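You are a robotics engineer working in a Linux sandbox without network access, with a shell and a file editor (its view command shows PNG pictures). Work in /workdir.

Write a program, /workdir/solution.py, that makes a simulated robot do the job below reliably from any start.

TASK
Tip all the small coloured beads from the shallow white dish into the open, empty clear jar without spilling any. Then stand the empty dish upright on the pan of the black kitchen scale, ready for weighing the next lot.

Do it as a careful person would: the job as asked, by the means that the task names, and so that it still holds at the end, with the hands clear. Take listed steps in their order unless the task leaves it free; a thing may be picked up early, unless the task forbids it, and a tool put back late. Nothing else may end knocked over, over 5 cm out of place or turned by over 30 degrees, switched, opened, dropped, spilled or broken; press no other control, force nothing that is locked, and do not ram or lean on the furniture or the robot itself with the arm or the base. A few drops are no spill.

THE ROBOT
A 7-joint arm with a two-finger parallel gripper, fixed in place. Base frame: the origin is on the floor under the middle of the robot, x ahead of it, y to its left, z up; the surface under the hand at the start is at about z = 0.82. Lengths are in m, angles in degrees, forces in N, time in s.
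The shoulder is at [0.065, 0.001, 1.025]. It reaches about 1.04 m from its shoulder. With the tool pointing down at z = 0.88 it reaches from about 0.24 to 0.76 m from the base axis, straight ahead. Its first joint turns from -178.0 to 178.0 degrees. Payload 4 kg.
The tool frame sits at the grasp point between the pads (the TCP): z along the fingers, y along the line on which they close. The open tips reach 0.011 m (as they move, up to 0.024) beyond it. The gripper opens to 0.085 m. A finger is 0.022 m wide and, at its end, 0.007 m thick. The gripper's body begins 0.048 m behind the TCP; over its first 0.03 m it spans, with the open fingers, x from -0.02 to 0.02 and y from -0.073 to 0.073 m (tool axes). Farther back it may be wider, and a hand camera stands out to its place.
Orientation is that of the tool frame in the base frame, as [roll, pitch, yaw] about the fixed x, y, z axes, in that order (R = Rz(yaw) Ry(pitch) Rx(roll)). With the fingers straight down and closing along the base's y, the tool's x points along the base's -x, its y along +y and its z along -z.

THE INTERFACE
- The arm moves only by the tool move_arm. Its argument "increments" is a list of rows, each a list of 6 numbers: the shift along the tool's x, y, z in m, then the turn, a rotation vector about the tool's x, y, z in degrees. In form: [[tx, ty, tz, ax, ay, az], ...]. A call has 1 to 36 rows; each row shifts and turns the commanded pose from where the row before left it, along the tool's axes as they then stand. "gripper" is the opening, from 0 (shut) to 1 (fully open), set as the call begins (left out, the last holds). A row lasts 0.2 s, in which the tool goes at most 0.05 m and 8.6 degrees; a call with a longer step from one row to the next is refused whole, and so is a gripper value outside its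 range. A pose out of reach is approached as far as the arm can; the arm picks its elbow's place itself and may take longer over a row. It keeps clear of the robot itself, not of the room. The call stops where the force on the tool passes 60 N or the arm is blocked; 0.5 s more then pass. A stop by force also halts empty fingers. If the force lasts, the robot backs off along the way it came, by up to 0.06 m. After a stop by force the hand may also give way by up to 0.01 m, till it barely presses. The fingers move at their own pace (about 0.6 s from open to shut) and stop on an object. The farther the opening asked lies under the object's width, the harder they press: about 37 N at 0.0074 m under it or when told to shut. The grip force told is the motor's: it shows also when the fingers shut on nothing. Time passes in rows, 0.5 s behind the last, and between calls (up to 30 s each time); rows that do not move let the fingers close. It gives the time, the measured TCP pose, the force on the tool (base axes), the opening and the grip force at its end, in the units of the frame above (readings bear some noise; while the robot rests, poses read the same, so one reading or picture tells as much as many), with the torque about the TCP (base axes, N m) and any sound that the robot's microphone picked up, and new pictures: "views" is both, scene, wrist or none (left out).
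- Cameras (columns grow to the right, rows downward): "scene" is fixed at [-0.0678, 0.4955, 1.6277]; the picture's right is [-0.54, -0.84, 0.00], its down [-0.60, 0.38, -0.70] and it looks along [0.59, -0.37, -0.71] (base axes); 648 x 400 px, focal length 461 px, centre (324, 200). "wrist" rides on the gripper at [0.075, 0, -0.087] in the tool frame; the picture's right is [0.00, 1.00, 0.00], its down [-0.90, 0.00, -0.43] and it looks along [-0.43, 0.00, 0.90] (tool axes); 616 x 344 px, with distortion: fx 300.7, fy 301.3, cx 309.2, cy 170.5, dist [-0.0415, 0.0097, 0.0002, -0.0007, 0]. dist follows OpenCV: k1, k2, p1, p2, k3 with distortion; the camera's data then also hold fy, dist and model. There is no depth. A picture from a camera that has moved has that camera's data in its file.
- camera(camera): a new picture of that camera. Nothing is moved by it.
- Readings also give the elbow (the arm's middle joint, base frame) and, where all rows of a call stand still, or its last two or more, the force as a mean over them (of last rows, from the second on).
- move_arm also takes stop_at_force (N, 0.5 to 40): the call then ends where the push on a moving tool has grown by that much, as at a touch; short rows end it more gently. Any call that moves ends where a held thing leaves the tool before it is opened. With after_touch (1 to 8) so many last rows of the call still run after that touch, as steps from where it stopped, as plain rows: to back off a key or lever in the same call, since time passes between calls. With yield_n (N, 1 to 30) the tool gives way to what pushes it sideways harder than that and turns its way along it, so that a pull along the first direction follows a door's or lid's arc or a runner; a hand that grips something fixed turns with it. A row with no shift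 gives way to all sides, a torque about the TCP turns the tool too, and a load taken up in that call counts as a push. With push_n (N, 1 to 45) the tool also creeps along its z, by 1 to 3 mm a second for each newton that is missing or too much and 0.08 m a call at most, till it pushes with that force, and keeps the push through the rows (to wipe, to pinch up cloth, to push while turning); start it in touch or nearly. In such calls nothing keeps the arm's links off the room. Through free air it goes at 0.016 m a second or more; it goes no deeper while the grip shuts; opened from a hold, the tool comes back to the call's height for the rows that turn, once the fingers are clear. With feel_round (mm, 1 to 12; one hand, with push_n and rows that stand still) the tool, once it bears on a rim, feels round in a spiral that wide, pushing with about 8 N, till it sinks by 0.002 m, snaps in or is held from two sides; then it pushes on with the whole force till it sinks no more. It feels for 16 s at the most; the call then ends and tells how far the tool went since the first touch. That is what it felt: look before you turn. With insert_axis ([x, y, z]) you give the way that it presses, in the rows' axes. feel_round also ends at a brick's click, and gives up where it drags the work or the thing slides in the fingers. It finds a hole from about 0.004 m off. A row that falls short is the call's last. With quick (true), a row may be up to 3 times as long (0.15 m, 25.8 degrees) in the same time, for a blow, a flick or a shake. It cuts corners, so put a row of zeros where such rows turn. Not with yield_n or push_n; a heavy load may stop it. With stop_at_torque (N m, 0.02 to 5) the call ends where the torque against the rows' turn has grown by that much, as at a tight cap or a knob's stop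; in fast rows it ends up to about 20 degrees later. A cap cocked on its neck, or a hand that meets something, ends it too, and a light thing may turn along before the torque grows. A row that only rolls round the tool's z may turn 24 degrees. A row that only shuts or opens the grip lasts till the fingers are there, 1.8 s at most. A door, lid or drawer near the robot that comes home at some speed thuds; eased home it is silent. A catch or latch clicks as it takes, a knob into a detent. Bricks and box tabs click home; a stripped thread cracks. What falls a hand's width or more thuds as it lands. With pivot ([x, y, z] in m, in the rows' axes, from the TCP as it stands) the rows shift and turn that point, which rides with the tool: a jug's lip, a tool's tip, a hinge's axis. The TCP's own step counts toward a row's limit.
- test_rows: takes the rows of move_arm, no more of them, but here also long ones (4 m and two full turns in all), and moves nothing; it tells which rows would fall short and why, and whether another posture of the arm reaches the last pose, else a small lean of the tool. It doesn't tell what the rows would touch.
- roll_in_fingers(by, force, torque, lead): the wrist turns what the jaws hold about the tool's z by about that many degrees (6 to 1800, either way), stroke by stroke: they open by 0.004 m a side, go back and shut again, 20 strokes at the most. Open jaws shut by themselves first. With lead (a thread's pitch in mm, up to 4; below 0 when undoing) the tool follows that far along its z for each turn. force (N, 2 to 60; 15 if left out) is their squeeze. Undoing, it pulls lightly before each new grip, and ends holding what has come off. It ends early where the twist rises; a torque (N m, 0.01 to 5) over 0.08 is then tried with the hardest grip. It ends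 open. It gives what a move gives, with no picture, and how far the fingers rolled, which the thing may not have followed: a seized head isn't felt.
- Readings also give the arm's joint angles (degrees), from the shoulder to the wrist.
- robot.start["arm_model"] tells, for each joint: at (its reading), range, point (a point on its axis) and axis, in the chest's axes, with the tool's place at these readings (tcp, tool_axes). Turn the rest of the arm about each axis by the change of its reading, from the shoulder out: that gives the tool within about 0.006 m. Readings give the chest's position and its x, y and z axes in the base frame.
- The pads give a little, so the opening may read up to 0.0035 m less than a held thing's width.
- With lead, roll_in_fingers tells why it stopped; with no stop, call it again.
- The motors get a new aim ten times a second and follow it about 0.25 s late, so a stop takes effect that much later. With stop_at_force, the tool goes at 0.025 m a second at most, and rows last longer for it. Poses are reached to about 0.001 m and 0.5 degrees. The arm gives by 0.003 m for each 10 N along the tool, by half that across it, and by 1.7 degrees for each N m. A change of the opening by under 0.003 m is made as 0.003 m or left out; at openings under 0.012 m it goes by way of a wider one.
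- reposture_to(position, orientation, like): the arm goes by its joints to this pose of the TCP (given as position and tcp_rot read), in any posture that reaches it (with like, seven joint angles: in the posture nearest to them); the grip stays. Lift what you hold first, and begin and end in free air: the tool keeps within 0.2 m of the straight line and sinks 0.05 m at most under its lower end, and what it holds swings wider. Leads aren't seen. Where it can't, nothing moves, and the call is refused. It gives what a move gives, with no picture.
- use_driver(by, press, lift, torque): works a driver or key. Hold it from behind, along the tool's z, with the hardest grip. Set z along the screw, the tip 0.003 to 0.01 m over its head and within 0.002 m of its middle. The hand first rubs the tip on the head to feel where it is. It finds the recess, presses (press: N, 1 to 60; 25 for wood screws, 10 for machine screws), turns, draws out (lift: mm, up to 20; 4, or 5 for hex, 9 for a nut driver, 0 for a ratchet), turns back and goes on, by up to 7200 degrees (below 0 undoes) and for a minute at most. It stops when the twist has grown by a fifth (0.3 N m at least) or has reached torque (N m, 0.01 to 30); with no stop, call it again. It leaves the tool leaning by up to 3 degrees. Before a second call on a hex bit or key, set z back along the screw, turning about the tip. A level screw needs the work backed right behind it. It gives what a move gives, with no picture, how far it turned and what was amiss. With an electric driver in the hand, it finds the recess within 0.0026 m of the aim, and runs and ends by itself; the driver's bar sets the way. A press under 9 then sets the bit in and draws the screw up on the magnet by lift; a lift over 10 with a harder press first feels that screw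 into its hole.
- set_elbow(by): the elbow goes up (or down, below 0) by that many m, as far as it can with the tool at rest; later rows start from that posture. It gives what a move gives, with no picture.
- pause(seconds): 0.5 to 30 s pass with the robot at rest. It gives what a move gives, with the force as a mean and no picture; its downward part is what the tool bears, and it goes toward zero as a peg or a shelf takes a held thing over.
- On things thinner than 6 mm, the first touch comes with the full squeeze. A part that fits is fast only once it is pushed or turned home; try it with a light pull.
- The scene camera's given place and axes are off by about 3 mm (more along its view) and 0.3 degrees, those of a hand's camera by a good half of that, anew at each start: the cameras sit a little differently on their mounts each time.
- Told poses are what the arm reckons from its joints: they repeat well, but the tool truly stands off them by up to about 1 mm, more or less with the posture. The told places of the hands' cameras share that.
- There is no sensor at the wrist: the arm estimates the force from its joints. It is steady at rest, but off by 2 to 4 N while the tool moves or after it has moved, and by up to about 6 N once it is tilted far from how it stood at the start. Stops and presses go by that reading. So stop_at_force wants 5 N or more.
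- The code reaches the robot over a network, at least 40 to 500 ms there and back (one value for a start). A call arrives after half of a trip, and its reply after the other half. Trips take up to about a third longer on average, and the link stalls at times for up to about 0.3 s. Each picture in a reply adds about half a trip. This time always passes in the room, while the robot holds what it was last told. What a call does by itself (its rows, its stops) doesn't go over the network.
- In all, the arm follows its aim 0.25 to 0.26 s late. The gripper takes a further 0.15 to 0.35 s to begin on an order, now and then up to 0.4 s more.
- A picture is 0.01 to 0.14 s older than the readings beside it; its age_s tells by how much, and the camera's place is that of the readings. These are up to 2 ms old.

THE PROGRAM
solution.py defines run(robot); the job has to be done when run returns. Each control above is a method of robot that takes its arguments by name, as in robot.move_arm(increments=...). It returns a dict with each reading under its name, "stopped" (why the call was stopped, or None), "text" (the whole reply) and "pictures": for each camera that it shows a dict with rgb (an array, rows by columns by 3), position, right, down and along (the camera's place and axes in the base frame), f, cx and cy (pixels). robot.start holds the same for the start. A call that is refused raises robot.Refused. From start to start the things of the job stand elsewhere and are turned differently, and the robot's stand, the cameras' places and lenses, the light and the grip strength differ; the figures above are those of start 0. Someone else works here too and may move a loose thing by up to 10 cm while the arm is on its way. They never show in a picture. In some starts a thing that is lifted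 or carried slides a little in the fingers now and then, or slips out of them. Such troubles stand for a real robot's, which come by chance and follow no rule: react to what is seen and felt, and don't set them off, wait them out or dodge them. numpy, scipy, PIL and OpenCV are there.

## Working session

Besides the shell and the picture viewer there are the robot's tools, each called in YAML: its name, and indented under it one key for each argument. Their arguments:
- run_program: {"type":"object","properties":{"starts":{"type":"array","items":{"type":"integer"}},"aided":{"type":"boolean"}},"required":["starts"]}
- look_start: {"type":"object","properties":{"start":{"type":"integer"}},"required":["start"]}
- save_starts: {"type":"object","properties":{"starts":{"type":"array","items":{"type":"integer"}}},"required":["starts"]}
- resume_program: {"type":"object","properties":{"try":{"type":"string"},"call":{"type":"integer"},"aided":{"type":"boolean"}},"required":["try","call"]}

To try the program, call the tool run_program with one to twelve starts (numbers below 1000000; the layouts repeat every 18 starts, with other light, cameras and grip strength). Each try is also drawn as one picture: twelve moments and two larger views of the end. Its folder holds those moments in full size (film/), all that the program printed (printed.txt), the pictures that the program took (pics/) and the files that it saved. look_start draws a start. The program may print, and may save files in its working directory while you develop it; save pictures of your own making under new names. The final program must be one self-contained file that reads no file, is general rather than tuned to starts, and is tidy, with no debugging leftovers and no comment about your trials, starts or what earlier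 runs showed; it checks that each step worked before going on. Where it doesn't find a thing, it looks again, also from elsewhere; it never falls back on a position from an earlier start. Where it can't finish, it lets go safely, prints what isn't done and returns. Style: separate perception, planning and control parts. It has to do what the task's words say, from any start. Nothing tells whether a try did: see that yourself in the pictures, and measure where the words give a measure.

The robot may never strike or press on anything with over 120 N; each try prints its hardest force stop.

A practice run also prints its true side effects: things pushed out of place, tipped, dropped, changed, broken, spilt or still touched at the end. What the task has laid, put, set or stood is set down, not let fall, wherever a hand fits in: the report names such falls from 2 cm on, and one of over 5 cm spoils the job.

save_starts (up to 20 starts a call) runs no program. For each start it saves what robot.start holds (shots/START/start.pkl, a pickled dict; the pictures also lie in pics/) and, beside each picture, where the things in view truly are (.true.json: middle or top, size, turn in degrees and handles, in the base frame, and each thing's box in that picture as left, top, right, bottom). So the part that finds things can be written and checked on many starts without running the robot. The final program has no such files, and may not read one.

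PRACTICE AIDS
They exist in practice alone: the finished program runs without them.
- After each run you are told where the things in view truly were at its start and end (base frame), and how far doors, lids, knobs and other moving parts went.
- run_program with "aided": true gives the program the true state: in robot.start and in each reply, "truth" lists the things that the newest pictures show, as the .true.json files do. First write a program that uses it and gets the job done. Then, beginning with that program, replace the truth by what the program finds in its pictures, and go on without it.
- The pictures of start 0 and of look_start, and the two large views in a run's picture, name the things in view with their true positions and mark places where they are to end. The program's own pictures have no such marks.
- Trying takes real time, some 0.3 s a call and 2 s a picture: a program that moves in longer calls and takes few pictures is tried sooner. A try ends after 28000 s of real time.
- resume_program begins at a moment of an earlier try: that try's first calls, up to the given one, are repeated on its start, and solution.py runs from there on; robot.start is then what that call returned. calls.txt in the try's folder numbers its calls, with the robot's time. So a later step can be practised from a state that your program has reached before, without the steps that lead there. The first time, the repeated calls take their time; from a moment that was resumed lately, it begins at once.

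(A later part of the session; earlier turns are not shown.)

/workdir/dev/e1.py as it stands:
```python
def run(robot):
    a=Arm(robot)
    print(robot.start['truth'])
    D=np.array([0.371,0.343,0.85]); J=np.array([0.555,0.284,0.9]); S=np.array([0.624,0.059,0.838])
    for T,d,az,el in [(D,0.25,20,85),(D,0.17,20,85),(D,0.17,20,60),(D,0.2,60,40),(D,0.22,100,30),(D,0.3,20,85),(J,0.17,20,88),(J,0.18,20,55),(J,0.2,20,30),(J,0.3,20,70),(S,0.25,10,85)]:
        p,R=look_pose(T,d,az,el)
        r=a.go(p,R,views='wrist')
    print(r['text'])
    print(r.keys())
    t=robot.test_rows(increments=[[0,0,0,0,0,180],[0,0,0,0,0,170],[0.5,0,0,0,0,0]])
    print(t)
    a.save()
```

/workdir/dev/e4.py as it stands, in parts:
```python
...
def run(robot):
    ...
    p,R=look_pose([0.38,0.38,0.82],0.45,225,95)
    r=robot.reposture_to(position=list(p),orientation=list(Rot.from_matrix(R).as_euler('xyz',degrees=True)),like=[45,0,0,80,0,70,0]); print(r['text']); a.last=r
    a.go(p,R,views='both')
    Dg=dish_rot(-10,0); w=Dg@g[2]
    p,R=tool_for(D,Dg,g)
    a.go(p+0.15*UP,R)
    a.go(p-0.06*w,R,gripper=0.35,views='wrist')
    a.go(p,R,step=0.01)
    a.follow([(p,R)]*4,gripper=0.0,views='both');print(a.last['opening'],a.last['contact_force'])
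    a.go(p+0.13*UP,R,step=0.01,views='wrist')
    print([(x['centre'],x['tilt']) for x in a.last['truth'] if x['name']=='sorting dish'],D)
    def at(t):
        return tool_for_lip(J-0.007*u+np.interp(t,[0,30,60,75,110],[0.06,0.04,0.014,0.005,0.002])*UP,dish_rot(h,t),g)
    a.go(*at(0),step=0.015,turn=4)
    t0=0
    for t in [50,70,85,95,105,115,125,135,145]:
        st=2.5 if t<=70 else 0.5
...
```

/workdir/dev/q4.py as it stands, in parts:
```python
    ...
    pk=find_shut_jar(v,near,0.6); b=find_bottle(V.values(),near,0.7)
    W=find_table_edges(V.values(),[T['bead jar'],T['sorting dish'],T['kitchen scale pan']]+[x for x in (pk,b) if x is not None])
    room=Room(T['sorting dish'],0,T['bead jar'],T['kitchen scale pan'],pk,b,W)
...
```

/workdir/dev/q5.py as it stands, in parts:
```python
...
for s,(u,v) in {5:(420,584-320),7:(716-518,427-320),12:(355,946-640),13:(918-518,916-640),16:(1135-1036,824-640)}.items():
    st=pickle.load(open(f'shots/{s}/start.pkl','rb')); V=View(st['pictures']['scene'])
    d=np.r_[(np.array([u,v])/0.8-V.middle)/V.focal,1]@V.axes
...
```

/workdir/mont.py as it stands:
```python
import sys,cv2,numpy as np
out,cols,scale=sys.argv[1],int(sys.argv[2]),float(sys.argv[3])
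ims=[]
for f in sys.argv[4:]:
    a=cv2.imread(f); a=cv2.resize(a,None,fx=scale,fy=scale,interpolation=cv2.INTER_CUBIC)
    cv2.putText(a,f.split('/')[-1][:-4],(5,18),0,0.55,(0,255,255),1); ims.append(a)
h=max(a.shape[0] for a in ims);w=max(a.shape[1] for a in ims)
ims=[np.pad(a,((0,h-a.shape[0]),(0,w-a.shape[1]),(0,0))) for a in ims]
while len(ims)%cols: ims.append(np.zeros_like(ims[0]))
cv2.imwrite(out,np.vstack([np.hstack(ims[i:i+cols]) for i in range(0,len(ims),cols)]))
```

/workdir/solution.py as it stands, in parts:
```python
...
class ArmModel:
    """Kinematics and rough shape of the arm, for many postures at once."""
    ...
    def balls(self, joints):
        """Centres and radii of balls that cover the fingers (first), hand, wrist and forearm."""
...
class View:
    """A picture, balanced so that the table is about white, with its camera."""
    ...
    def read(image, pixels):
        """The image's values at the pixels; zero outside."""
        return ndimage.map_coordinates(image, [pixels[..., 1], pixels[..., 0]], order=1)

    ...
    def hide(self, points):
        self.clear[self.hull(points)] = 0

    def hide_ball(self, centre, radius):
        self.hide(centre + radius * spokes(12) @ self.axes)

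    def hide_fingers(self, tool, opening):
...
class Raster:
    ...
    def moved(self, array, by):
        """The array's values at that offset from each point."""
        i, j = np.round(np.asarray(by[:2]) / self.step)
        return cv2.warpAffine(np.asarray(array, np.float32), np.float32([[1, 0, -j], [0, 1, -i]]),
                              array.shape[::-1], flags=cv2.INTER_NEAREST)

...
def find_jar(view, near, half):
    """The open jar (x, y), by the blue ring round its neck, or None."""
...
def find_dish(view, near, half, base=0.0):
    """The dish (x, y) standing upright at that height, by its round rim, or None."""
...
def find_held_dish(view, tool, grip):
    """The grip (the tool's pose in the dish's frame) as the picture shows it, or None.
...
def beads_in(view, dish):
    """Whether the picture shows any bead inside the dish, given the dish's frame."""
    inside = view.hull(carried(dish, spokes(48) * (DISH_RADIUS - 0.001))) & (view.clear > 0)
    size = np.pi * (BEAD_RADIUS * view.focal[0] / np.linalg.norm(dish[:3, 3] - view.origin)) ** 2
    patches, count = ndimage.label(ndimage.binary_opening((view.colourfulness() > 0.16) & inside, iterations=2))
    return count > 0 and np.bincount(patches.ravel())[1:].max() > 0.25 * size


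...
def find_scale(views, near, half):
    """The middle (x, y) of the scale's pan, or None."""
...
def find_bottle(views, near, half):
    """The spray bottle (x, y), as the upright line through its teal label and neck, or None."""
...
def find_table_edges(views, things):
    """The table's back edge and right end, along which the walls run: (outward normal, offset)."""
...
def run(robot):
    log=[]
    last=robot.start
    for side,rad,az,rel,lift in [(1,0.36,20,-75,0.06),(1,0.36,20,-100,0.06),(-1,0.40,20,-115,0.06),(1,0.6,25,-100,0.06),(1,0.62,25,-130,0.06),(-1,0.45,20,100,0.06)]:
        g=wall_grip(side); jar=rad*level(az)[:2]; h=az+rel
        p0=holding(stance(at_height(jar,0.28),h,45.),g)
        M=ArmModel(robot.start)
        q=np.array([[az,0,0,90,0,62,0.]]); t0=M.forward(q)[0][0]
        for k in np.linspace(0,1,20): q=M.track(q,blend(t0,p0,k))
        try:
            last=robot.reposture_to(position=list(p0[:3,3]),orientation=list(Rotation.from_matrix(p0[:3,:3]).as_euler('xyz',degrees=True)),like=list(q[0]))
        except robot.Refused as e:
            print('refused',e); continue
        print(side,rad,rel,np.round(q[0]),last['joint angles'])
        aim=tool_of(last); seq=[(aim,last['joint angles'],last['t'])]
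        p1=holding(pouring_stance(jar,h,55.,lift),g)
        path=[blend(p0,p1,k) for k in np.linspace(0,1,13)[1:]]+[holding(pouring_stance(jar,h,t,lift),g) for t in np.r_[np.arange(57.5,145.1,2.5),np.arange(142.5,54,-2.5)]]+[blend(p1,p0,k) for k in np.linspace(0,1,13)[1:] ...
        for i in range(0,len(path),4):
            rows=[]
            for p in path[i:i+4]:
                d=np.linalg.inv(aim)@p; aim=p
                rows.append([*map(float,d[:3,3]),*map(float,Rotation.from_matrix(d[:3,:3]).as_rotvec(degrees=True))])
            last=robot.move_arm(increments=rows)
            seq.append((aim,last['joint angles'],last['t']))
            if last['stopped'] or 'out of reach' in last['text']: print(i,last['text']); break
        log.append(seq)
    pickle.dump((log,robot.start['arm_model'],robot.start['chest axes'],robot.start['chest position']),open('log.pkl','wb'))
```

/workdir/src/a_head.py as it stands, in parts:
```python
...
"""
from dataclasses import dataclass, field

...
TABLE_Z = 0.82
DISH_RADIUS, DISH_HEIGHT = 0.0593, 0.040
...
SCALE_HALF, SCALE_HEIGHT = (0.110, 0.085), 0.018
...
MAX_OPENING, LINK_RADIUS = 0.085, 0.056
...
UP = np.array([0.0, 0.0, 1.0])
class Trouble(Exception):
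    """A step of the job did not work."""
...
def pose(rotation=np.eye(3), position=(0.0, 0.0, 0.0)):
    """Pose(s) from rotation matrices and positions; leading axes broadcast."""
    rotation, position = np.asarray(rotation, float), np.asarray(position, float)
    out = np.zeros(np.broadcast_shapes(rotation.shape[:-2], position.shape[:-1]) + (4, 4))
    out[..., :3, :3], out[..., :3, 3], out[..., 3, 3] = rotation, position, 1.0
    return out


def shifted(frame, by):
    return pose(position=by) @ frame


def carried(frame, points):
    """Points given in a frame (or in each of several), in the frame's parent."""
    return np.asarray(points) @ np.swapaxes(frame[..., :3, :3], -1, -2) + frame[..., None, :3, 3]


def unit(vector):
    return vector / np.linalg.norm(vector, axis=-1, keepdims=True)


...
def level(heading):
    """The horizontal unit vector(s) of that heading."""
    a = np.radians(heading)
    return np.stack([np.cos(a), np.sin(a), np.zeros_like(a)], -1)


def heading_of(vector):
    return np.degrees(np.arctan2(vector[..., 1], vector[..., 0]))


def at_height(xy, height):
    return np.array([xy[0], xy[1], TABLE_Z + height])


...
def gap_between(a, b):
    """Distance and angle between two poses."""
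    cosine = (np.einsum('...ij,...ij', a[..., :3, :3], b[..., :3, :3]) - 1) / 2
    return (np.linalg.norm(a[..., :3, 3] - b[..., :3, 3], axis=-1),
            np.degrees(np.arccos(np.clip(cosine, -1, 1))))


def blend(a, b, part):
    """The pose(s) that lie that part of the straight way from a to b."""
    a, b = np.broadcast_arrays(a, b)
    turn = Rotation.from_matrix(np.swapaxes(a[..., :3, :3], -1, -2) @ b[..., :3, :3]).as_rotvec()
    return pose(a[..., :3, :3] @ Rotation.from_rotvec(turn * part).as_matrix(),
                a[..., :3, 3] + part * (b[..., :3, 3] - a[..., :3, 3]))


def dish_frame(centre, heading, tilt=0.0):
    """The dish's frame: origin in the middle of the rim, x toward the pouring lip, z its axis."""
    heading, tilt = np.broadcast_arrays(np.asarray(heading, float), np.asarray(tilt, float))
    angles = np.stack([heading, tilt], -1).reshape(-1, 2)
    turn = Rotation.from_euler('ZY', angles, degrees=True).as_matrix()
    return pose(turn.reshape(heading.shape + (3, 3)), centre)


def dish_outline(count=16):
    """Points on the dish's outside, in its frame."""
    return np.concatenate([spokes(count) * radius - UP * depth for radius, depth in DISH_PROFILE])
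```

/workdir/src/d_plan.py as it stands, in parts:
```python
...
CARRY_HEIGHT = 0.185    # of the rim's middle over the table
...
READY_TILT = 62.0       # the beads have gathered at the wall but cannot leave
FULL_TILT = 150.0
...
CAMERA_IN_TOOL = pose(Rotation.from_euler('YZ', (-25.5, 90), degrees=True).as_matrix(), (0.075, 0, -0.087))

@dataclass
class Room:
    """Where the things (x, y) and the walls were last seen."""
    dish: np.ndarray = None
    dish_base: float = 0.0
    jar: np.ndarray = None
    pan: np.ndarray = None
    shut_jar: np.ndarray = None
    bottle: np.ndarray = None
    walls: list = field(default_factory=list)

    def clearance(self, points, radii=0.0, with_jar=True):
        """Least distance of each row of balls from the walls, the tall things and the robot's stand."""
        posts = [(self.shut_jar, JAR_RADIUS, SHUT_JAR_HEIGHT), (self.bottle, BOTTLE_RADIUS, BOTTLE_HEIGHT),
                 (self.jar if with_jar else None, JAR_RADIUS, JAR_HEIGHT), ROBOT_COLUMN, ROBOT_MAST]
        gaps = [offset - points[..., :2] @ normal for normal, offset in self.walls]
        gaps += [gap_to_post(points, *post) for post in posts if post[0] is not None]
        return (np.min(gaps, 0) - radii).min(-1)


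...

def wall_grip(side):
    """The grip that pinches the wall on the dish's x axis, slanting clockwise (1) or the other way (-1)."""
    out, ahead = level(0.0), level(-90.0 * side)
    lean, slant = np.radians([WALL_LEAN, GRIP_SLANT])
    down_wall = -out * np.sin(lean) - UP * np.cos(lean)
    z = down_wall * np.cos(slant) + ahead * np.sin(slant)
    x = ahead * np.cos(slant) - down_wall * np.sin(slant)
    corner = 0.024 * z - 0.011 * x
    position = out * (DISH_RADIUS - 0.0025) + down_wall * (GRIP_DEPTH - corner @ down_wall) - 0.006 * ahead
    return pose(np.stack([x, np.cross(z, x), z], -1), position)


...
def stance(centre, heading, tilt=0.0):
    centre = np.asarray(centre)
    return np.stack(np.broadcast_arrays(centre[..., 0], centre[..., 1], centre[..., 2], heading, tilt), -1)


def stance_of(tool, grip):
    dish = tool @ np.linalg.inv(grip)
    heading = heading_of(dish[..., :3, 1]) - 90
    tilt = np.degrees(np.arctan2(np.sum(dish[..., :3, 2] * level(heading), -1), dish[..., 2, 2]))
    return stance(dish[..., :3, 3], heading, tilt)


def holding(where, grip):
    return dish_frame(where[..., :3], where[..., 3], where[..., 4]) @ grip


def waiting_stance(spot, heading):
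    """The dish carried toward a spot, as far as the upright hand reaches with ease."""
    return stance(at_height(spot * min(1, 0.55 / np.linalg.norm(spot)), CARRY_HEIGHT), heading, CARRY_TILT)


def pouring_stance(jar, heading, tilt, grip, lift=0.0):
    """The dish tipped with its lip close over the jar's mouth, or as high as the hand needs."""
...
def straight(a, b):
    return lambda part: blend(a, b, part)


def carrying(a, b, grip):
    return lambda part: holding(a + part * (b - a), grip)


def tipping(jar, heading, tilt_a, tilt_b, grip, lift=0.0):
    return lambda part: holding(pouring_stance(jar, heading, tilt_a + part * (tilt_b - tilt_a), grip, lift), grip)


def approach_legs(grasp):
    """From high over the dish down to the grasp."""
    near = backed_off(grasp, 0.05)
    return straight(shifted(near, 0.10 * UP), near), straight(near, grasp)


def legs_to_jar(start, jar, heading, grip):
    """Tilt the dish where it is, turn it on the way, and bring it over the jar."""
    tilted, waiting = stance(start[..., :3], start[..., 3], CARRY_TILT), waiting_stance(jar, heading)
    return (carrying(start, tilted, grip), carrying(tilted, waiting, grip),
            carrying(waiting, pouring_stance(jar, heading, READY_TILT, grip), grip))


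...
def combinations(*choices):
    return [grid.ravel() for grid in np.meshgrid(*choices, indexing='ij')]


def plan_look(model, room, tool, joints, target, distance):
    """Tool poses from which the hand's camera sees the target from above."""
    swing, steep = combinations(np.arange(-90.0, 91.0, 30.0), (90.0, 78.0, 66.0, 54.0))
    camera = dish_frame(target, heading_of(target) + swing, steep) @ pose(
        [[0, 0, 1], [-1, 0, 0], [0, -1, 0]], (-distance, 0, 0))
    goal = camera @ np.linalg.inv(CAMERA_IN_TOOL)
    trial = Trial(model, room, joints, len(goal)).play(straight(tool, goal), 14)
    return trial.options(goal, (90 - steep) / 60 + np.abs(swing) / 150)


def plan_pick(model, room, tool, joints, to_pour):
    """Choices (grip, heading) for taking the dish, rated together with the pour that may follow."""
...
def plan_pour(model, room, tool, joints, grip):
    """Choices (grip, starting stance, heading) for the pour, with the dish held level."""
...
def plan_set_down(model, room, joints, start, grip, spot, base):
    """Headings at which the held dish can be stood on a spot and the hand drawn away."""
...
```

```bash
cd /workdir; python3 - <<'EOF'
p='src/d_plan.py'; s=open(p).read()
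a=s.index('@dataclass\nclass Room'); b=s.index('def wall_grip')
room=s[a:b]
s=s.replace('''def plan_look(model, room, tool, joints, target, distance):
    """Tool poses from which the hand's camera sees the target from above."""
    swing, steep = combinations(np.arange(-90.0, 91.0, 30.0), (90.0, 78.0, 66.0, 54.0))
    camera = dish_frame(target, heading_of(target) + swing, steep) @ pose(
        [[0, 0, 1], [-1, 0, 0], [0, -1, 0]], (-distance, 0, 0))
    goal = camera @ np.linalg.inv(CAMERA_IN_TOOL)
''','''def looking_at(target, distance, swing, steep):
    """The tool pose that aims the hand's camera at the target, that steeply and swung about it."""
    camera = dish_frame(target, heading_of(target) + swing, steep) @ pose(
        [[0, 0, 1], [-1, 0, 0], [0, -1, 0]], (-distance, 0, 0))
    return camera @ np.linalg.inv(CAMERA_IN_TOOL)


def plan_look(model, room, tool, joints, target, distance):
    """Tool poses from which the hand's camera sees the target from above."""
    swing, steep = combinations(np.arange(-90.0, 91.0, 30.0), (90.0, 78.0, 66.0, 54.0))
    goal = looking_at(target, distance, swing, steep)
''')
open(p,'w').write(s)
EOF
cat > src/e_control.py <<'EOF'


# =============================================================== control

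# Paces: the most that the tool shifts and turns in one row.
BRISK, STEADY, GENTLE, CREEPING, POURING = (0.04, 7.0), (0.024, 5.0), (0.008, 2.0), (0.002, 1.0), (0.002, 0.5)
MAX_ROWS = 36
STILL = [0.0] * 6


def rows_through(start, poses):
    """The increments that take the tool from the start through the poses."""
    steps = np.linalg.inv(np.array([start, *poses[:-1]])) @ np.array(poses)
    return np.hstack([steps[:, :3, 3], Rotation.from_matrix(steps[:, :3, :3]).as_rotvec(degrees=True)]).tolist()


def paced(start, legs, pace):
    """Poses along the legs, one for each row, in batches that each ease in and out."""
    marks = np.array([start] + [leg(part) for leg in legs for part in np.linspace(0, 1, 25)])
    distance, angle = gap_between(marks[:-1], marks[1:])
    effort = np.cumsum(np.r_[0, np.maximum(distance / pace[0], angle / pace[1]) + 1e-6])
    batches = int(np.ceil(effort[-1] / (MAX_ROWS - 2)))
    rows = np.arange(int(np.ceil(effort[-1] / batches)) + 2)
    ramp = np.cumsum(np.minimum(np.minimum(rows + 1, rows[::-1] + 1), 3))
    for batch in range(batches):
        index = np.interp((batch + ramp / ramp[-1]) * effort[-1] / batches, effort, np.arange(len(marks)))
        before = np.minimum(index.astype(int), len(marks) - 2)
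        yield blend(marks[before], marks[before + 1], (index - before)[:, None])


class Arm:
    """Moves the tool, and keeps the robot's last readings."""

    def __init__(self, robot):
        self.robot, self.model = robot, ArmModel(robot.start)
        self.note(robot.start)

    def note(self, reply, aim=None):
        """Takes in a reply. The next rows count from halfway between the aim and the measured pose."""
        self.tool = pose(Rotation.from_euler('xyz', reply['tcp_rot'], degrees=True).as_matrix(), reply['position'])
        self.joints, self.opening = np.array(reply['joint angles']), reply['opening']
        self.aim = self.tool if aim is None or reply['stopped'] else blend(aim, self.tool, 0.5)

    def move(self, pace, *legs, **options):
        """Follows the legs. With stop_at_force, tells whether a touch ended the move."""
        for poses in paced(self.aim, legs, pace):
            reply = self.robot.move_arm(increments=rows_through(self.aim, poses), **options)
            self.note(reply, poses[-1])
            if reply['stopped'] and 'stop_at_force' in options:
                return True
            distance, angle = gap_between(self.tool, poses[-1])
            if reply['stopped'] or distance > 0.008 or angle > 3:
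                self.aim = self.tool
                raise Trouble(reply['stopped'] or 'the arm fell short of a pose')
        return False

    def go(self, pace, target, **options):
        return self.move(pace, straight(self.aim, target), **options)

    def set_opening(self, opening):
        self.note(self.robot.move_arm(increments=[STILL] * 3, gripper=opening / MAX_OPENING), self.aim)

    def take_posture(self, target, like):
        """Goes to the target in the posture nearest to those joint angles; tells whether it could."""
        try:
            self.note(self.robot.reposture_to(
                position=target[:3, 3].tolist(), like=[float(angle) for angle in like],
                orientation=Rotation.from_matrix(target[:3, :3]).as_euler('xyz', degrees=True).tolist()))
        except self.robot.Refused:
            return False
        return True

    def first_feasible(self, options, purpose):
        """The best option whose route the robot itself finds within its reach."""
        for option in options[:6]:
            route = option.route[::-1][::1 + len(option.route) // MAX_ROWS][::-1]
            if 'would fall short' not in self.robot.test_rows(increments=rows_through(self.aim, route)):
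                return option.choice
        raise Trouble(f'there is no safe way to {purpose}')

    def views(self, cameras='both'):
        """New pictures, by camera, with the robot's own parts masked."""
        reply = self.robot.move_arm(increments=[STILL], views=cameras)
        self.note(reply, self.aim)
        views = {name: View(picture) for name, picture in reply['pictures'].items()}
        views['wrist'].hide_fingers(self.tool, self.opening)
        if 'scene' in views:
            centres, radii = self.model.balls(self.joints[None])
            for centre, radius in zip(centres[0], radii):
                views['scene'].hide_ball(centre, radius + 0.005)
        return views
EOF
cat > src/f_job.py <<'EOF'


# =============================================================== the job

APPROACH_OPENING = 0.030
PINCH_OPENINGS = (0.003, 0.011)   # what the fingers read with the wall between them
TOUCH_FORCE = 6.0
POUR_STOPS = (72, 82, 90, 96, 102, 108, 114, 121, 129, 138, FULL_TILT)   # tilts at which the aim is checked
ATTEMPTS = 4


class Job:
    """The steps of the task, each checked before the next."""

    def __init__(self, robot):
        self.arm, self.room = Arm(robot), Room()
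        self.middle = None      # of the working area
        self.grip = None        # while the dish is held
        self.emptied = False
        self.weighable = False

    # ----------------------------------------------------------- looking

    def observe(self, cameras='both'):
        """Updates the grip and the room from new pictures; gives what the hand's camera found."""
        views = self.arm.views(cameras)
        self.wrist_view = views['wrist']
        found = set()
        if self.grip is not None:
            self.require_hold()
            grip = find_held_dish(views['wrist'], self.arm.tool, self.grip)
            if grip is not None:
                self.grip = grip
                found.add('grip')
            dish = self.arm.tool @ np.linalg.inv(self.grip)
            if beads_in(views['wrist'], dish):
                found.add('beads')
            for view in views.values():
                view.hide(carried(dish, 1.03 * dish_outline(32)))
        finders = {'jar': find_jar, 'shut_jar': find_shut_jar, 'pan': lambda view, *where: find_scale([view], *where)}
        if self.grip is None:
            finders['dish'] = lambda view, *where: find_dish(view, *where, self.room.dish_base)
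        for name, find in finders.items():
            last = getattr(self.room, name)
            where = (self.middle, 0.6) if last is None else (last, 0.14)
            place = find(views['wrist'], *where)
            if place is not None:
                found.add(name)
            elif 'scene' in views:
                place = find(views['scene'], *where)
                if place is not None and last is not None and np.linalg.norm(place - last) < 0.03:
                    place = None
            if place is not None:
                setattr(self.room, name, place)
        return found, views

    def look_at(self, place, distance):
        arm = self.arm
        options = plan_look(arm.model, self.room, arm.tool, arm.joints, at_height(place, 0.04), distance)
        arm.go(BRISK, arm.first_feasible(options, 'look from above'))
        return self.observe()

    def locate(self, name, distance):
        """Finds a thing with the empty hand's camera: from close by, else from elsewhere over the table."""
        aside = 0.22 * level(heading_of(self.middle) + 90)[:2]
        for spot in (self.middle, self.middle + aside, self.middle - aside, None):
            if getattr(self.room, name) is not None:
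                found, views = self.look_at(getattr(self.room, name), distance)
                if name in found:
                    return views
                setattr(self.room, name, None)
            if spot is not None:
                self.look_at(spot, 0.42)
        raise Trouble(f'the {name} is nowhere to be seen')

    def survey(self):
        """Takes a handy posture over the table and finds the things and the walls."""
        scene = View(self.arm.robot.start['pictures']['scene'])
        self.middle = (scene.origin + scene.axes[2] * (TABLE_Z - scene.origin[2]) / scene.axes[2, 2])[:2]
        seen = [place for place in (find_jar(scene, self.middle, 0.6), find_dish(scene, self.middle, 0.6),
                                    find_scale([scene], self.middle, 0.6)) if place is not None]
        self.middle = 0.56 * unit(np.mean(seen or [self.middle], 0))
        self.arm.take_posture(looking_at(at_height(self.middle, 0), 0.5, 0.0, 75.0),
                              (heading_of(self.middle), 0, 0, 90, 0, 60, 0))
        views = list(self.observe()[1].values())
        self.map_surroundings(views)
        views += [self.locate(name, 0.42)['wrist'] for name in ('pan', 'jar')]
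        self.map_surroundings(views)

    def map_surroundings(self, views):
        room = self.room
        room.bottle = find_bottle(views, self.middle, 0.7)
        things = [place for place in (room.dish, room.jar, room.pan, room.shut_jar, room.bottle) if place is not None]
        room.walls = find_table_edges(views, things or [self.middle])

    def shift_since(self, earlier):
        """How far any of the loose things lies from where it was."""
        pairs = [(getattr(earlier, name), getattr(self.room, name)) for name in ('dish', 'jar', 'shut_jar')]
        return max(np.linalg.norm(a - b) for a, b in pairs if a is not None and b is not None)

    # ------------------------------------------------------------ taking

    def require_hold(self):
        if not PINCH_OPENINGS[0] < self.arm.opening < PINCH_OPENINGS[1]:
            self.grip = None
            raise Trouble('the dish is not between the fingers')

    def reach_for_dish(self):
        """Brings the open fingers close over the wall; gives the grip and grasp, or None if things have moved."""
        arm, room = self.arm, self.room
        self.locate('dish', 0.30)
        options = plan_pick(arm.model, room, arm.tool, arm.joints, not self.emptied)
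        grip, heading = arm.first_feasible(options, 'take the dish')
        planned = replace(room)

        def grasp():
            return holding(stance(at_height(room.dish, room.dish_base + DISH_HEIGHT), heading), grip)

        arm.go(BRISK, approach_legs(grasp())[0](0.0), gripper=APPROACH_OPENING / MAX_OPENING)
        if 'dish' not in self.observe()[0] or self.shift_since(planned) > 0.015:
            return None
        down = approach_legs(grasp())[0]
        arm.move(STEADY, down)
        if 'dish' not in self.observe()[0] or self.shift_since(planned) > 0.015:
            arm.go(STEADY, down(0.0))
            return None
        return grip, grasp()

    def pick(self):
        """Pinches the dish's wall and lifts the dish level."""
        arm = self.arm
        reached = next(filter(None, (self.reach_for_dish() for _ in range(ATTEMPTS))), None)
        if reached is None:
            raise Trouble('the dish did not stay where it was seen')
        grip, grasp = reached
        if arm.move(GENTLE, approach_legs(grasp)[1], stop_at_force=TOUCH_FORCE):
            raise Trouble('the fingers met something on their way to the wall')
        arm.set_opening(0.0)
        self.grip = grip
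        for height, pace in ((self.room.dish_base + DISH_HEIGHT + 0.012, GENTLE), (CARRY_HEIGHT, STEADY)):
            self.require_hold()
            self.hold_level(self.room.dish, height, pace)
            if 'grip' not in self.observe('wrist')[0]:
                raise Trouble('the dish is not seen in the hand')

    def hold_level(self, spot, height, pace):
        start = stance_of(self.arm.aim, self.grip)
        self.arm.move(pace, carrying(start, stance(at_height(spot, height), start[3]), self.grip))

    # ----------------------------------------------------------- pouring

    def reach_jar(self):
        """Brings the lip over the jar; gives the heading, or None if the jar is not where it was."""
        arm, room = self.arm, self.room
        options = plan_pour(arm.model, room, arm.aim, arm.joints, self.grip)
        self.grip, start, heading = arm.first_feasible(options, 'pour')
        planned = replace(room)
        tilt, turn, _ = legs_to_jar(start, room.jar, heading, self.grip)
        arm.move(STEADY, tilt, turn)
        self.observe()
        if self.shift_since(planned) < 0.02:
            arm.move(STEADY, legs_to_jar(start, room.jar, heading, self.grip)[2])
            if {'jar', 'grip'} <= self.observe()[0] and self.shift_since(planned) < 0.02:
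                return heading
            arm.go(STEADY, holding(waiting_stance(planned.jar, heading), self.grip))
        self.hold_level(waiting_stance(planned.jar, heading)[:2], CARRY_HEIGHT, STEADY)
        self.observe()
        return None

    def pour(self):
        """Tips the dish slowly about its lip, checking the aim on the way, and rights it again."""
        arm, room = self.arm, self.room
        heading = next((h for h in (self.reach_jar() for _ in range(ATTEMPTS)) if h is not None), None)
        if heading is None:
            raise Trouble('the jar is not seen under the dish')
        tilt = READY_TILT
        for stop in POUR_STOPS:
            arm.move(POURING if 80 < stop < 140 else CREEPING, tipping(room.jar, heading, tilt, stop, self.grip))
            tilt = stop
            found = self.observe('wrist')[0]
        arm.move(STEADY, tipping(room.jar, heading, tilt, READY_TILT, self.grip, lift=0.01),
                 carrying(pouring_stance(room.jar, heading, READY_TILT, self.grip, 0.01),
                          waiting_stance(room.jar, heading), self.grip))
        self.emptied = 'beads' not in self.observe()[0]

    # ------------------------------------------------------ setting down

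    def set_down(self):
        """Stands the dish on the pan by touch and draws the hand away."""
        arm, room = self.arm, self.room
        for _ in range(ATTEMPTS):
            spot, start = room.pan, stance_of(arm.aim, self.grip)
            options = plan_set_down(arm.model, room, arm.joints, start, self.grip, spot, SCALE_HEIGHT)
            heading = arm.first_feasible(options, 'set the dish down')
            arm.move(STEADY, carrying(start, stance(at_height(spot, CARRY_HEIGHT), heading), self.grip))
            self.observe()
            if np.linalg.norm(room.pan - spot) < 0.015:
                break
        self.lower(room.pan, SCALE_HEIGHT)

    def lower(self, spot, base):
        arm = self.arm
        self.hold_level(spot, base + DISH_HEIGHT + 0.03, STEADY)
        self.observe('wrist')
        self.hold_level(spot, base + DISH_HEIGHT + 0.008, GENTLE)
        if not arm.go(CREEPING, shifted(arm.aim, -0.02 * UP), stop_at_force=TOUCH_FORCE):
            raise Trouble('the dish found nothing to stand on')
        self.room.dish, self.room.dish_base = spot, base
        self.withdraw()

    def withdraw(self):
        """Lets go and draws the fingers up along the wall."""
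        self.arm.set_opening(APPROACH_OPENING)
        self.grip = None
        down, close_in = approach_legs(self.arm.aim)
        self.arm.go(GENTLE, close_in(0.0))
        self.arm.go(STEADY, down(0.0))

    def inspect(self):
        room = self.room
        pan = room.pan
        view = self.locate('dish', 0.28)['wrist']
        self.emptied = not beads_in(view, pose(position=at_height(room.dish, room.dish_base + DISH_HEIGHT)))
        self.weighable = np.linalg.norm(room.dish - pan) < 0.025


def run(robot):
    job = Job(robot)
    job.survey()
    job.pick()
    job.pour()
    job.set_down()
    job.inspect()
    print('done', job.emptied, job.weighable)
EOF
sed -i 's/from dataclasses import dataclass, field/from dataclasses import dataclass, field, replace/' src/a_head.py
cat > src/z_log.py <<'EOF'


import pickle, traceback, sys as _sys
_run = run
class _Spy:
    def __init__(s, robot):
        s._r = robot; s.start = robot.start; s.Refused = robot.Refused; s.log = []; s.last = robot.start; s.n = 0; s.truth = {}
    def __getattr__(s, name):
        f = getattr(s._r, name)
        def g(**kw):
            r = f(**kw); s.n += 1
            if name != 'test_rows': s.last = r
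            elif 'would fall short' in r: print('  test_rows:', r['text'][:200].replace('\n', ' '))
            if r.get('stopped') or 'out of reach' in r.get('text', ''):
                print('  call', s.n, 't', r.get('t'), _sys._getframe(2).f_code.co_name, r.get('stopped'), r['position'], r['opening'], r['contact_force'], 'SHORT' * ('out of reach' in r['text']))
            if 'sound' in r.get('text', '') : print('  call', s.n, [l for l in r['text'].split('\n') if 'sound' in l])
            return r
        return g
_observe = Job.observe
def _obs(self, *a, **k):
    spy = self.arm.robot; g0 = self.grip; r0 = replace(self.room)
    try:
        out = _observe(self, *a, **k)
    finally:
        r = spy.last
        spy.log.append(dict(reply=r, grip=g0, room=r0, call=spy.n, by=_sys._getframe(1).f_code.co_name))
    tr = {}
    for x in r.get('truth', []) or []: tr.setdefault(x['name'], x)
    s = '%2d c%d t%.0f %s' % (len(spy.log) - 1, spy.n, r['t'], _sys._getframe(1).f_code.co_name)
    for n, tn in (('dish', 'sorting dish'), ('jar', 'bead jar'), ('pan', 'kitchen scale pan')):
        p = getattr(self.room, n)
        if n == 'dish' and self.grip is not None: continue
        s += ' ' + (n.upper() if n in out[0] else n)
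        if p is None: s += '=None'
        elif tn in tr: s += '(%.1f,%.1f)' % tuple(1000 * (p - np.array(tr[tn].get('centre', tr[tn].get('top')))[:2]))
        elif getattr(r0, n) is not None: s += '[%.1f,%.1f]' % tuple(1000 * (p - getattr(r0, n)))
    if self.room.shut_jar is not None and (r0.shut_jar is None or np.linalg.norm(r0.shut_jar - self.room.shut_jar) > 0.012): s += ' shut(%.3f,%.3f)' % tuple(self.room.shut_jar)
    if self.grip is not None:
        d = self.arm.tool @ np.linalg.inv(self.grip); tilt = np.degrees(np.arccos(np.clip(d[2, 2], -1, 1)))
        s += ' %s tilt %.1f dg(%.1f,%.1f) op %.1f' % ('GRIP' if 'grip' in out[0] else 'nogrip', tilt, 1000 * gap_between(np.linalg.inv(g0), np.linalg.inv(self.grip))[0], gap_between(g0, self.grip)[1], 1000 * r['opening'])
        if 'sorting dish' in tr:
            s += ' err(%.1f,%.1f,%.1f;%.1f)' % (*(1000 * (d[:3, 3] - 0.0195 * d[:3, 2] - tr['sorting dish']['centre'])), tilt - tr['sorting dish'].get('tilt', 0))
        if 'beads' in out[0]: s += ' beads'
    print(s)
    return out
Job.observe = _obs
_ff = Arm.first_feasible
def _first(self, options, purpose):
    c = _ff(self, options, purpose)
    if 'look' not in purpose:
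        o = [o for o in options if o.choice is c][0]
        what = '' if 'set' in purpose else 'side %d b %.0f' % (np.sign(np.cross(c[0][:3, 0], c[0][:3, 3])[2]), heading_of(c[0][:3, 3]))
        print('  plan', purpose, what, 'h %.0f' % (c if 'set' in purpose else c[-1]), 'merit %.2f' % o.merit, 'n', len(options), np.round(o.joints).astype(int), 'from', np.round(self.joints).astype(int))
    return c
Arm.first_feasible = _first
def run(robot):
    spy = _Spy(robot)
    try: _run(spy)
    except Exception: traceback.print_exc(file=_sys.stdout)
    for e in spy.log:
        e['reply'] = dict(e['reply']); e['room'] = dict(e['room'].__dict__)
    pickle.dump(dict(log=spy.log, start={k: v for k, v in robot.start.items()}), open('log.pkl', 'wb'))
EOF
cat src/[a-z]_*.py > solution.py; python3 -c "
exec(open('solution.py').read())
a=pose(); b=pose(Rotation.from_euler('z',100,degrees=True).as_matrix(),(0.3,0,0))
for P in paced(a,[straight(a,b)],GENTLE): print(len(P),np.round(np.array(rows_through(a,P))[:,5],1))
print([len(P) for P in paced(a,[straight(a,a)],GENTLE)])
"
```

```text
28 [0.6 1.3 1.9 1.9 1.9 1.9 1.9 1.9 1.9 1.9 1.9 1.9 1.9 1.9 1.9 1.9 1.9 1.9
 1.9 1.9 1.9 1.9 1.9 1.9 1.9 1.9 1.3 0.6]
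28 [50.6  1.3  1.9  1.9  1.9  1.9  1.9  1.9  1.9  1.9  1.9  1.9  1.9  1.9
  1.9  1.9  1.9  1.9  1.9  1.9  1.9  1.9  1.9  1.9  1.9  1.9  1.3  0.6]
[3]
```

run_program:
  starts: [0]
  aided: true

```text
start 0: the program ran to its end; ended at 71 s after 32 calls; force stops 0; side effects: none; picture: runs/007_start0/film.png
truly, at the start (base frame, m): sorting dish middle [0.371, 0.343, 0.841], turned 115.0 degrees; bead jar middle [0.555, 0.284, 0.869], turned -128.0 degrees; kitchen scale pan top [0.637, 0.072, 0.838], turned -45.0 degrees; kitchen scale tare button middle [0.602, -0.041, 0.839], slid to -0.0 (shut 0.0, open 0.002); kitchen scale middle [0.624, 0.059, 0.829], turned -45.0 degrees
truly, at the end (base frame, m): sorting dish middle [0.371, 0.343, 0.841], turned 115.0 degrees; bead jar middle [0.555, 0.284, 0.869], turned -128.0 degrees; kitchen scale pan top [0.637, 0.072, 0.838], turned -45.0 degrees; jar lid middle [0.454, 0.497, 0.914], turned -45.0 degrees; bead jar middle [0.454, 0.497, 0.869], turned -45.0 degrees; jar lid middle [0.657, 0.304, 0.827], turned -45.0 degrees
truly, parts that move: kitchen scale tare button slides from 0 (shut) to 2 (open) mm: -0 at the start, -0 to -0 on the way, -0 at the end; spray bottle trigger turns from 0 (shut) to 20 (open) degrees: -0 at the start, -0 to -0 on the way, -0 at the end
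 0 c2 t11 survey DISH(-1.3,0.6) JAR(-1.0,1.6) PAN(-2.2,-0.2) shut(0.453,0.498)
 1 c5 t17 look_at dish(-1.3,0.6) JAR(-1.0,3.1) PAN(0.6,-0.5)
 2 c8 t22 look_at DISH(-0.3,2.1) JAR(-1.2,1.6) PAN(-0.9,1.4)
 3 c11 t27 look_at DISH(-0.7,0.6) JAR(-0.9,1.0) pan[0.0,0.0]
  plan take the dish side 1 b 6 h 90 merit 5.34 n 6 [ 76  32  -2  86  46  78 -87] from [ 44   2  -6 110   5  43 -10]
 4 c14 t34 reach_for_dish dish(-0.7,0.6) JAR(-0.9,1.1) PAN(-8.6,6.6)
 5 c17 t39 look_at DISH(-0.4,0.1) JAR(-0.2,0.7) pan[0.0,0.0]
  plan take the dish side 1 b 6 h 90 merit 5.34 n 6 [ 78  32   1  86  44  77 -86] from [ 48   1  -2 111   5  43 -10]
 6 c20 t46 reach_for_dish dish(-0.4,0.1) JAR(-0.8,1.1) PAN(-8.4,6.7)
 7 c23 t51 look_at DISH(-0.7,0.3) JAR(-0.6,0.9) pan[0.0,0.0]
  plan take the dish side 1 b 6 h 82 merit 5.20 n 6 [ 81  36   8  80  39  81 -85] from [ 53   1   3 111   4  43 -10]
 8 c26 t58 reach_for_dish dish(-0.7,0.3) JAR(-0.9,1.2) PAN(-9.4,8.2)
 9 c29 t63 look_at DISH(-0.6,0.5) JAR(-0.5,1.1) pan[0.0,0.0]
  plan take the dish side 1 b 6 h 82 merit 4.67 n 6 [ 84  36  14  80  36  79 -83] from [ 60   1  10 111   5  43 -10]
10 c32 t70 reach_for_dish dish(-0.6,0.5) JAR(-0.8,1.2) PAN(-9.1,6.4)
Traceback (most recent call last):
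  File "solution.py", line 1121, in run
    try: _run(spy)
         ~~~~^^^^^
  File "solution.py", line 1059, in run
    job.pick()
    ~~~~~~~~^^
  File "solution.py", line 963, in pick
    raise Trouble('the dish did not stay where it was seen')
<run_path>.Trouble: the dish did not stay where it was seen
```

```bash
cd /workdir; ls runs/007_start0/pics | head -30; python3 mont.py m.png 2 1 runs/007_start0/pics/{002,011,014}_wrist.png runs/007_start0/pics/014_scene.png
```

```text
000_scene.json
000_scene.png
000_wrist.json
000_wrist.png
003_scene.json
003_scene.png
003_wrist.json
003_wrist.png
006_scene.json
006_scene.png
006_wrist.json
006_wrist.png
009_scene.json
009_scene.png
009_wrist.json
009_wrist.png
012_scene.json
012_scene.png
012_wrist.json
012_wrist.png
016_scene.json
016_scene.png
016_wrist.json
016_wrist.png
019_scene.json
019_scene.png
019_wrist.json
019_wrist.png
023_scene.json
023_scene.png[ WARN:0@0.008] global loadsave.cpp:275 findDecoder imread_('runs/007_start0/pics/002_wrist.png'): can't open/read file: check file path/integrity
Traceback (most recent call last):
  File "/workdir/mont.py", line 5, in <module>
    a=cv2.imread(f); a=cv2.resize(a,None,fx=scale,fy=scale,interpolation=cv2.INTER_CUBIC)
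                       ~~~~~~~~~~^^^^^^^^^^^^^^^^^^^^^^^^^^^^^^^^^^^^^^^^^^^^^^^^^^^^^^^^
cv2.error: OpenCV(4.12.0) /io/opencv/modules/imgproc/src/resize.cpp:4208: error: (-215:Assertion failed) !ssize.empty() in function 'resize'
```

```bash
cd /workdir; python3 mont.py m.png 2 1 runs/007_start0/pics/{003,012,016}_wrist.png runs/007_start0/pics/016_scene.png; head -20 runs/007_start0/calls.txt | cut -c1-150
```

```text
1 9.9 s reposture_to
2 11.0 s move_arm
3 13.3 s test_rows
4 15.8 s move_arm
5 16.9 s move_arm
6 17.9 s test_rows
7 20.5 s move_arm
8 21.6 s move_arm
9 23.3 s test_rows
10 25.9 s move_arm
11 27.0 s move_arm
12 30.0 s test_rows
13 32.8 s move_arm
14 33.9 s move_arm
15 34.9 s test_rows
16 37.8 s move_arm
17 38.9 s move_arm
18 42.0 s test_rows
19 44.9 s move_arm
20 45.9 s move_arm
```

View /workdir/m.png

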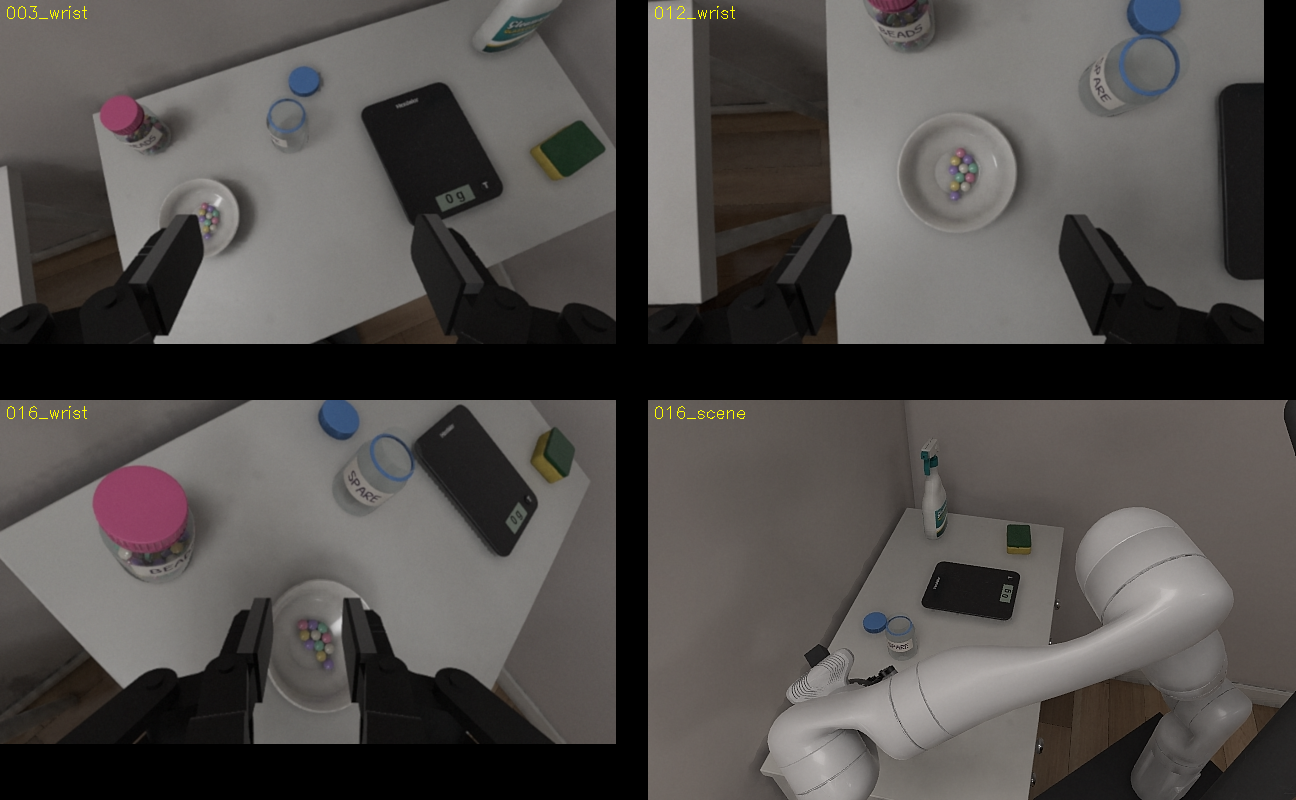

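```bash
cd /workdir; python3 - <<'EOF'
p='src/f_job.py'; s=open(p).read()
s=s.replace("arm.go(BRISK, approach_legs(grasp())[0](0.0), gripper=APPROACH_OPENING / MAX_OPENING)","arm.go(BRISK, approach_legs(grasp())[0](0.0), gripper=1.0)")
s=s.replace("        arm.move(STEADY, down)\n","        arm.move(STEADY, down, gripper=APPROACH_OPENING / MAX_OPENING)\n")
s=s.replace("            arm.go(STEADY, down(0.0))\n            return None","            arm.go(STEADY, down(0.0), gripper=1.0)\n            return None")
s=s.replace("""        self.arm.go(STEADY, down(0.0))
""","""        self.arm.go(STEADY, down(0.0), gripper=1.0)
""")
s=s.replace("""        views = list(self.observe()[1].values())
        self.map_surroundings(views)
        views += [self.locate(name, 0.42)['wrist'] for name in ('pan', 'jar')]
        self.map_surroundings(views)
""","""        found, views = self.observe()
        views = list(views.values())
        self.map_surroundings(views)
        for name in ('pan', 'jar'):
            if name not in found:
                views.append(self.locate(name, 0.42)['wrist'])
                self.map_surroundings(views)
""")
s=s.replace("self.middle = 0.56 * unit","self.middle = 0.53 * unit")
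s=s.replace("        self.wrist_view = views['wrist']\n","")
open(p,'w').write(s)
EOF
cat src/[a-z]_*.py > solution.py
```

```text
(no output)
```

run_program:
  starts: [0]
  aided: true

```text
start 0: the program ran to its end; ended at 166 s after 64 calls; force stops 0; side effects: none; picture: runs/008_start0/film.png
truly, at the start (base frame, m): sorting dish middle [0.371, 0.343, 0.841], turned 115.0 degrees; bead jar middle [0.555, 0.284, 0.869], turned -128.0 degrees; kitchen scale pan top [0.637, 0.072, 0.838], turned -45.0 degrees; kitchen scale tare button middle [0.602, -0.041, 0.839], slid to -0.0 (shut 0.0, open 0.002); kitchen scale middle [0.624, 0.059, 0.829], turned -45.0 degrees
truly, at the end (base frame, m): sorting dish middle [0.628, 0.078, 0.859], turned 159.0 degrees; bead jar middle [0.555, 0.284, 0.869], turned -128.0 degrees; kitchen scale pan top [0.637, 0.072, 0.838], turned -45.0 degrees; kitchen scale middle [0.624, 0.059, 0.829], turned -45.0 degrees; kitchen scale tare button middle [0.602, -0.041, 0.839], slid to -0.0 (shut 0.0, open 0.002); spray bottle trigger middle [0.872, 0.033, 1.045], turned to -0.0 degrees (shut 0.0, open 20.0); jar lid middle [0.657, 0.304, 0.827], turned -45.0 degrees; sponge middle [0.721, -0.155, 0.836]; spray bottle middle [0.898, 0.007, 0.955], turned -45.0 degrees; top craft chest drawer middle [0.531, 0.107, 0.696], slid to 0.0 (shut 0.0, open 0.373)
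truly, parts that move: kitchen scale tare button slides from 0 (shut) to 2 (open) mm: -0 at the start, -0 to -0 on the way, -0 at the end; top craft chest drawer slides from 0 (shut) to 373 (open) mm: 0 at the start, 0 to 0 on the way, 0 at the end; spray bottle trigger turns from 0 (shut) to 20 (open) degrees: -0 at the start, -0 to -0 on the way, -0 at the end; second craft chest drawer slides from 0 (shut) to 373 (open) mm: 0 at the start, 0 to 0 on the way, 0 at the end
.4,-1.7;2.6) beads
 5 c16 t40 pick JAR(-1.0,1.1) PAN(-7.6,6.4) GRIP tilt 2.3 dg(1.7,2.1) op 6.1 err(-0.8,1.1,0.1;-1.7) beads
  plan pour side 1 b 141 h -63 merit 2.47 n 37 [-19  77 -31  62 -67  97 -13] from [ 81  30   4  90  46  73 -91]
 6 c19 t47 reach_jar JAR(0.4,1.3) pan(-7.6,6.4) GRIP tilt 43.1 dg(3.5,5.1) op 4.4 err(1.4,1.3,2.2;0.1) beads
 7 c21 t52 reach_jar JAR(-0.6,1.0) pan(-7.6,6.4) GRIP tilt 61.4 dg(0.6,0.3) op 4.4 err(1.9,1.6,2.2;-0.6) beads
 8 c23 t57 pour JAR(-0.1,1.1) pan(-7.6,6.4) GRIP tilt 72.2 dg(1.0,0.3) op 4.4 err(2.1,0.9,2.2;0.2) beads
 9 c25 t64 pour JAR(0.1,1.2) pan(-7.6,6.4) GRIP tilt 82.1 dg(1.6,0.9) op 4.4 err(1.2,1.2,0.9;0.1) beads
10 c27 t71 pour JAR(-0.1,1.3) pan(-7.6,6.4) GRIP tilt 89.7 dg(0.4,0.1) op 4.4 err(1.9,1.0,1.2;-0.3) beads
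11 c29 t76 pour JAR(-0.2,1.4) pan(-7.6,6.4) GRIP tilt 96.5 dg(1.2,0.8) op 4.4 err(1.3,0.9,0.5;0.5) beads
12 c31 t82 pour JAR(-0.3,1.4) pan(-7.6,6.4) GRIP tilt 102.2 dg(0.9,0.5) op 4.4 err(0.2,1.9,-0.6;0.2) beads
13 c33 t88 pour JAR(-0.2,1.1) pan(-7.6,6.4) GRIP tilt 108.1 dg(0.8,0.5) op 4.4 err(1.7,1.1,0.3;1.1) beads
14 c35 t93 pour JAR(-0.4,1.4) pan(-7.6,6.4) GRIP tilt 113.0 dg(2.3,1.5) op 4.4 err(-0.1,2.9,-0.2;-0.0) beads
15 c37 t100 pour JAR(-0.0,1.5) pan(-7.6,6.4) GRIP tilt 121.8 dg(0.6,0.7) op 4.4 err(0.3,2.8,-0.4;0.8)
16 c39 t106 pour JAR(-0.9,1.8) pan(-7.6,6.4) shut(0.504,0.426) GRIP tilt 128.6 dg(0.3,0.5) op 4.4 err(0.1,2.6,0.4;0.6)
17 c41 t113 pour jar(-0.9,1.8) pan(-7.6,6.4) shut(0.411,0.567) GRIP tilt 138.4 dg(0.4,0.3) op 4.4 err(0.4,2.0,0.7;0.4)
18 c43 t122 pour jar(-0.9,1.8) pan(-7.6,6.4) shut(0.447,0.504) GRIP tilt 150.3 dg(2.5,1.2) op 4.4 err(2.1,0.4,-0.1;1.3)
19 c45 t130 pour JAR(0.4,1.6) pan(-7.6,6.4) GRIP tilt 44.6 dg(0.2,0.9) op 4.4 err(1.2,1.5,1.6;-0.4)
  plan set the dish down  h -13 merit 2.84 n 20 [ 17  11  -3 111  28  21  -6] from [ 29  22  -1  81  -5  64 -46]
20 c48 t136 set_down JAR(-1.0,2.9) pan(-7.6,6.4) GRIP tilt 1.9 dg(2.9,1.5) op 4.4 err(0.0,2.2,-0.3;1.9)
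21 c50 t140 lower jar(-1.0,2.9) pan(-7.6,6.4) GRIP tilt 0.4 dg(2.7,0.5) op 4.4 err(2.6,1.2,-1.9;-1.6)
  call 52 t 145.4 go stopped in row 9: the force on the tool changed by as much as was asked; the commanded pose now lies on the row's line, as far along as the tool got [0.589, 0.125, 0.891] 0.0044 [-1.0, -1.5, -1.4] 
22 c58 t156 look_at dish(1.4,0.4) JAR(-0.5,3.7) pan(-7.6,6.4)
23 c61 t161 look_at DISH(-1.6,1.5) JAR(-0.8,1.6) pan(-7.6,6.4)
24 c64 t166 look_at DISH(-1.0,2.4) JAR(-0.6,3.2) pan(-7.6,6.4)
done True True
```

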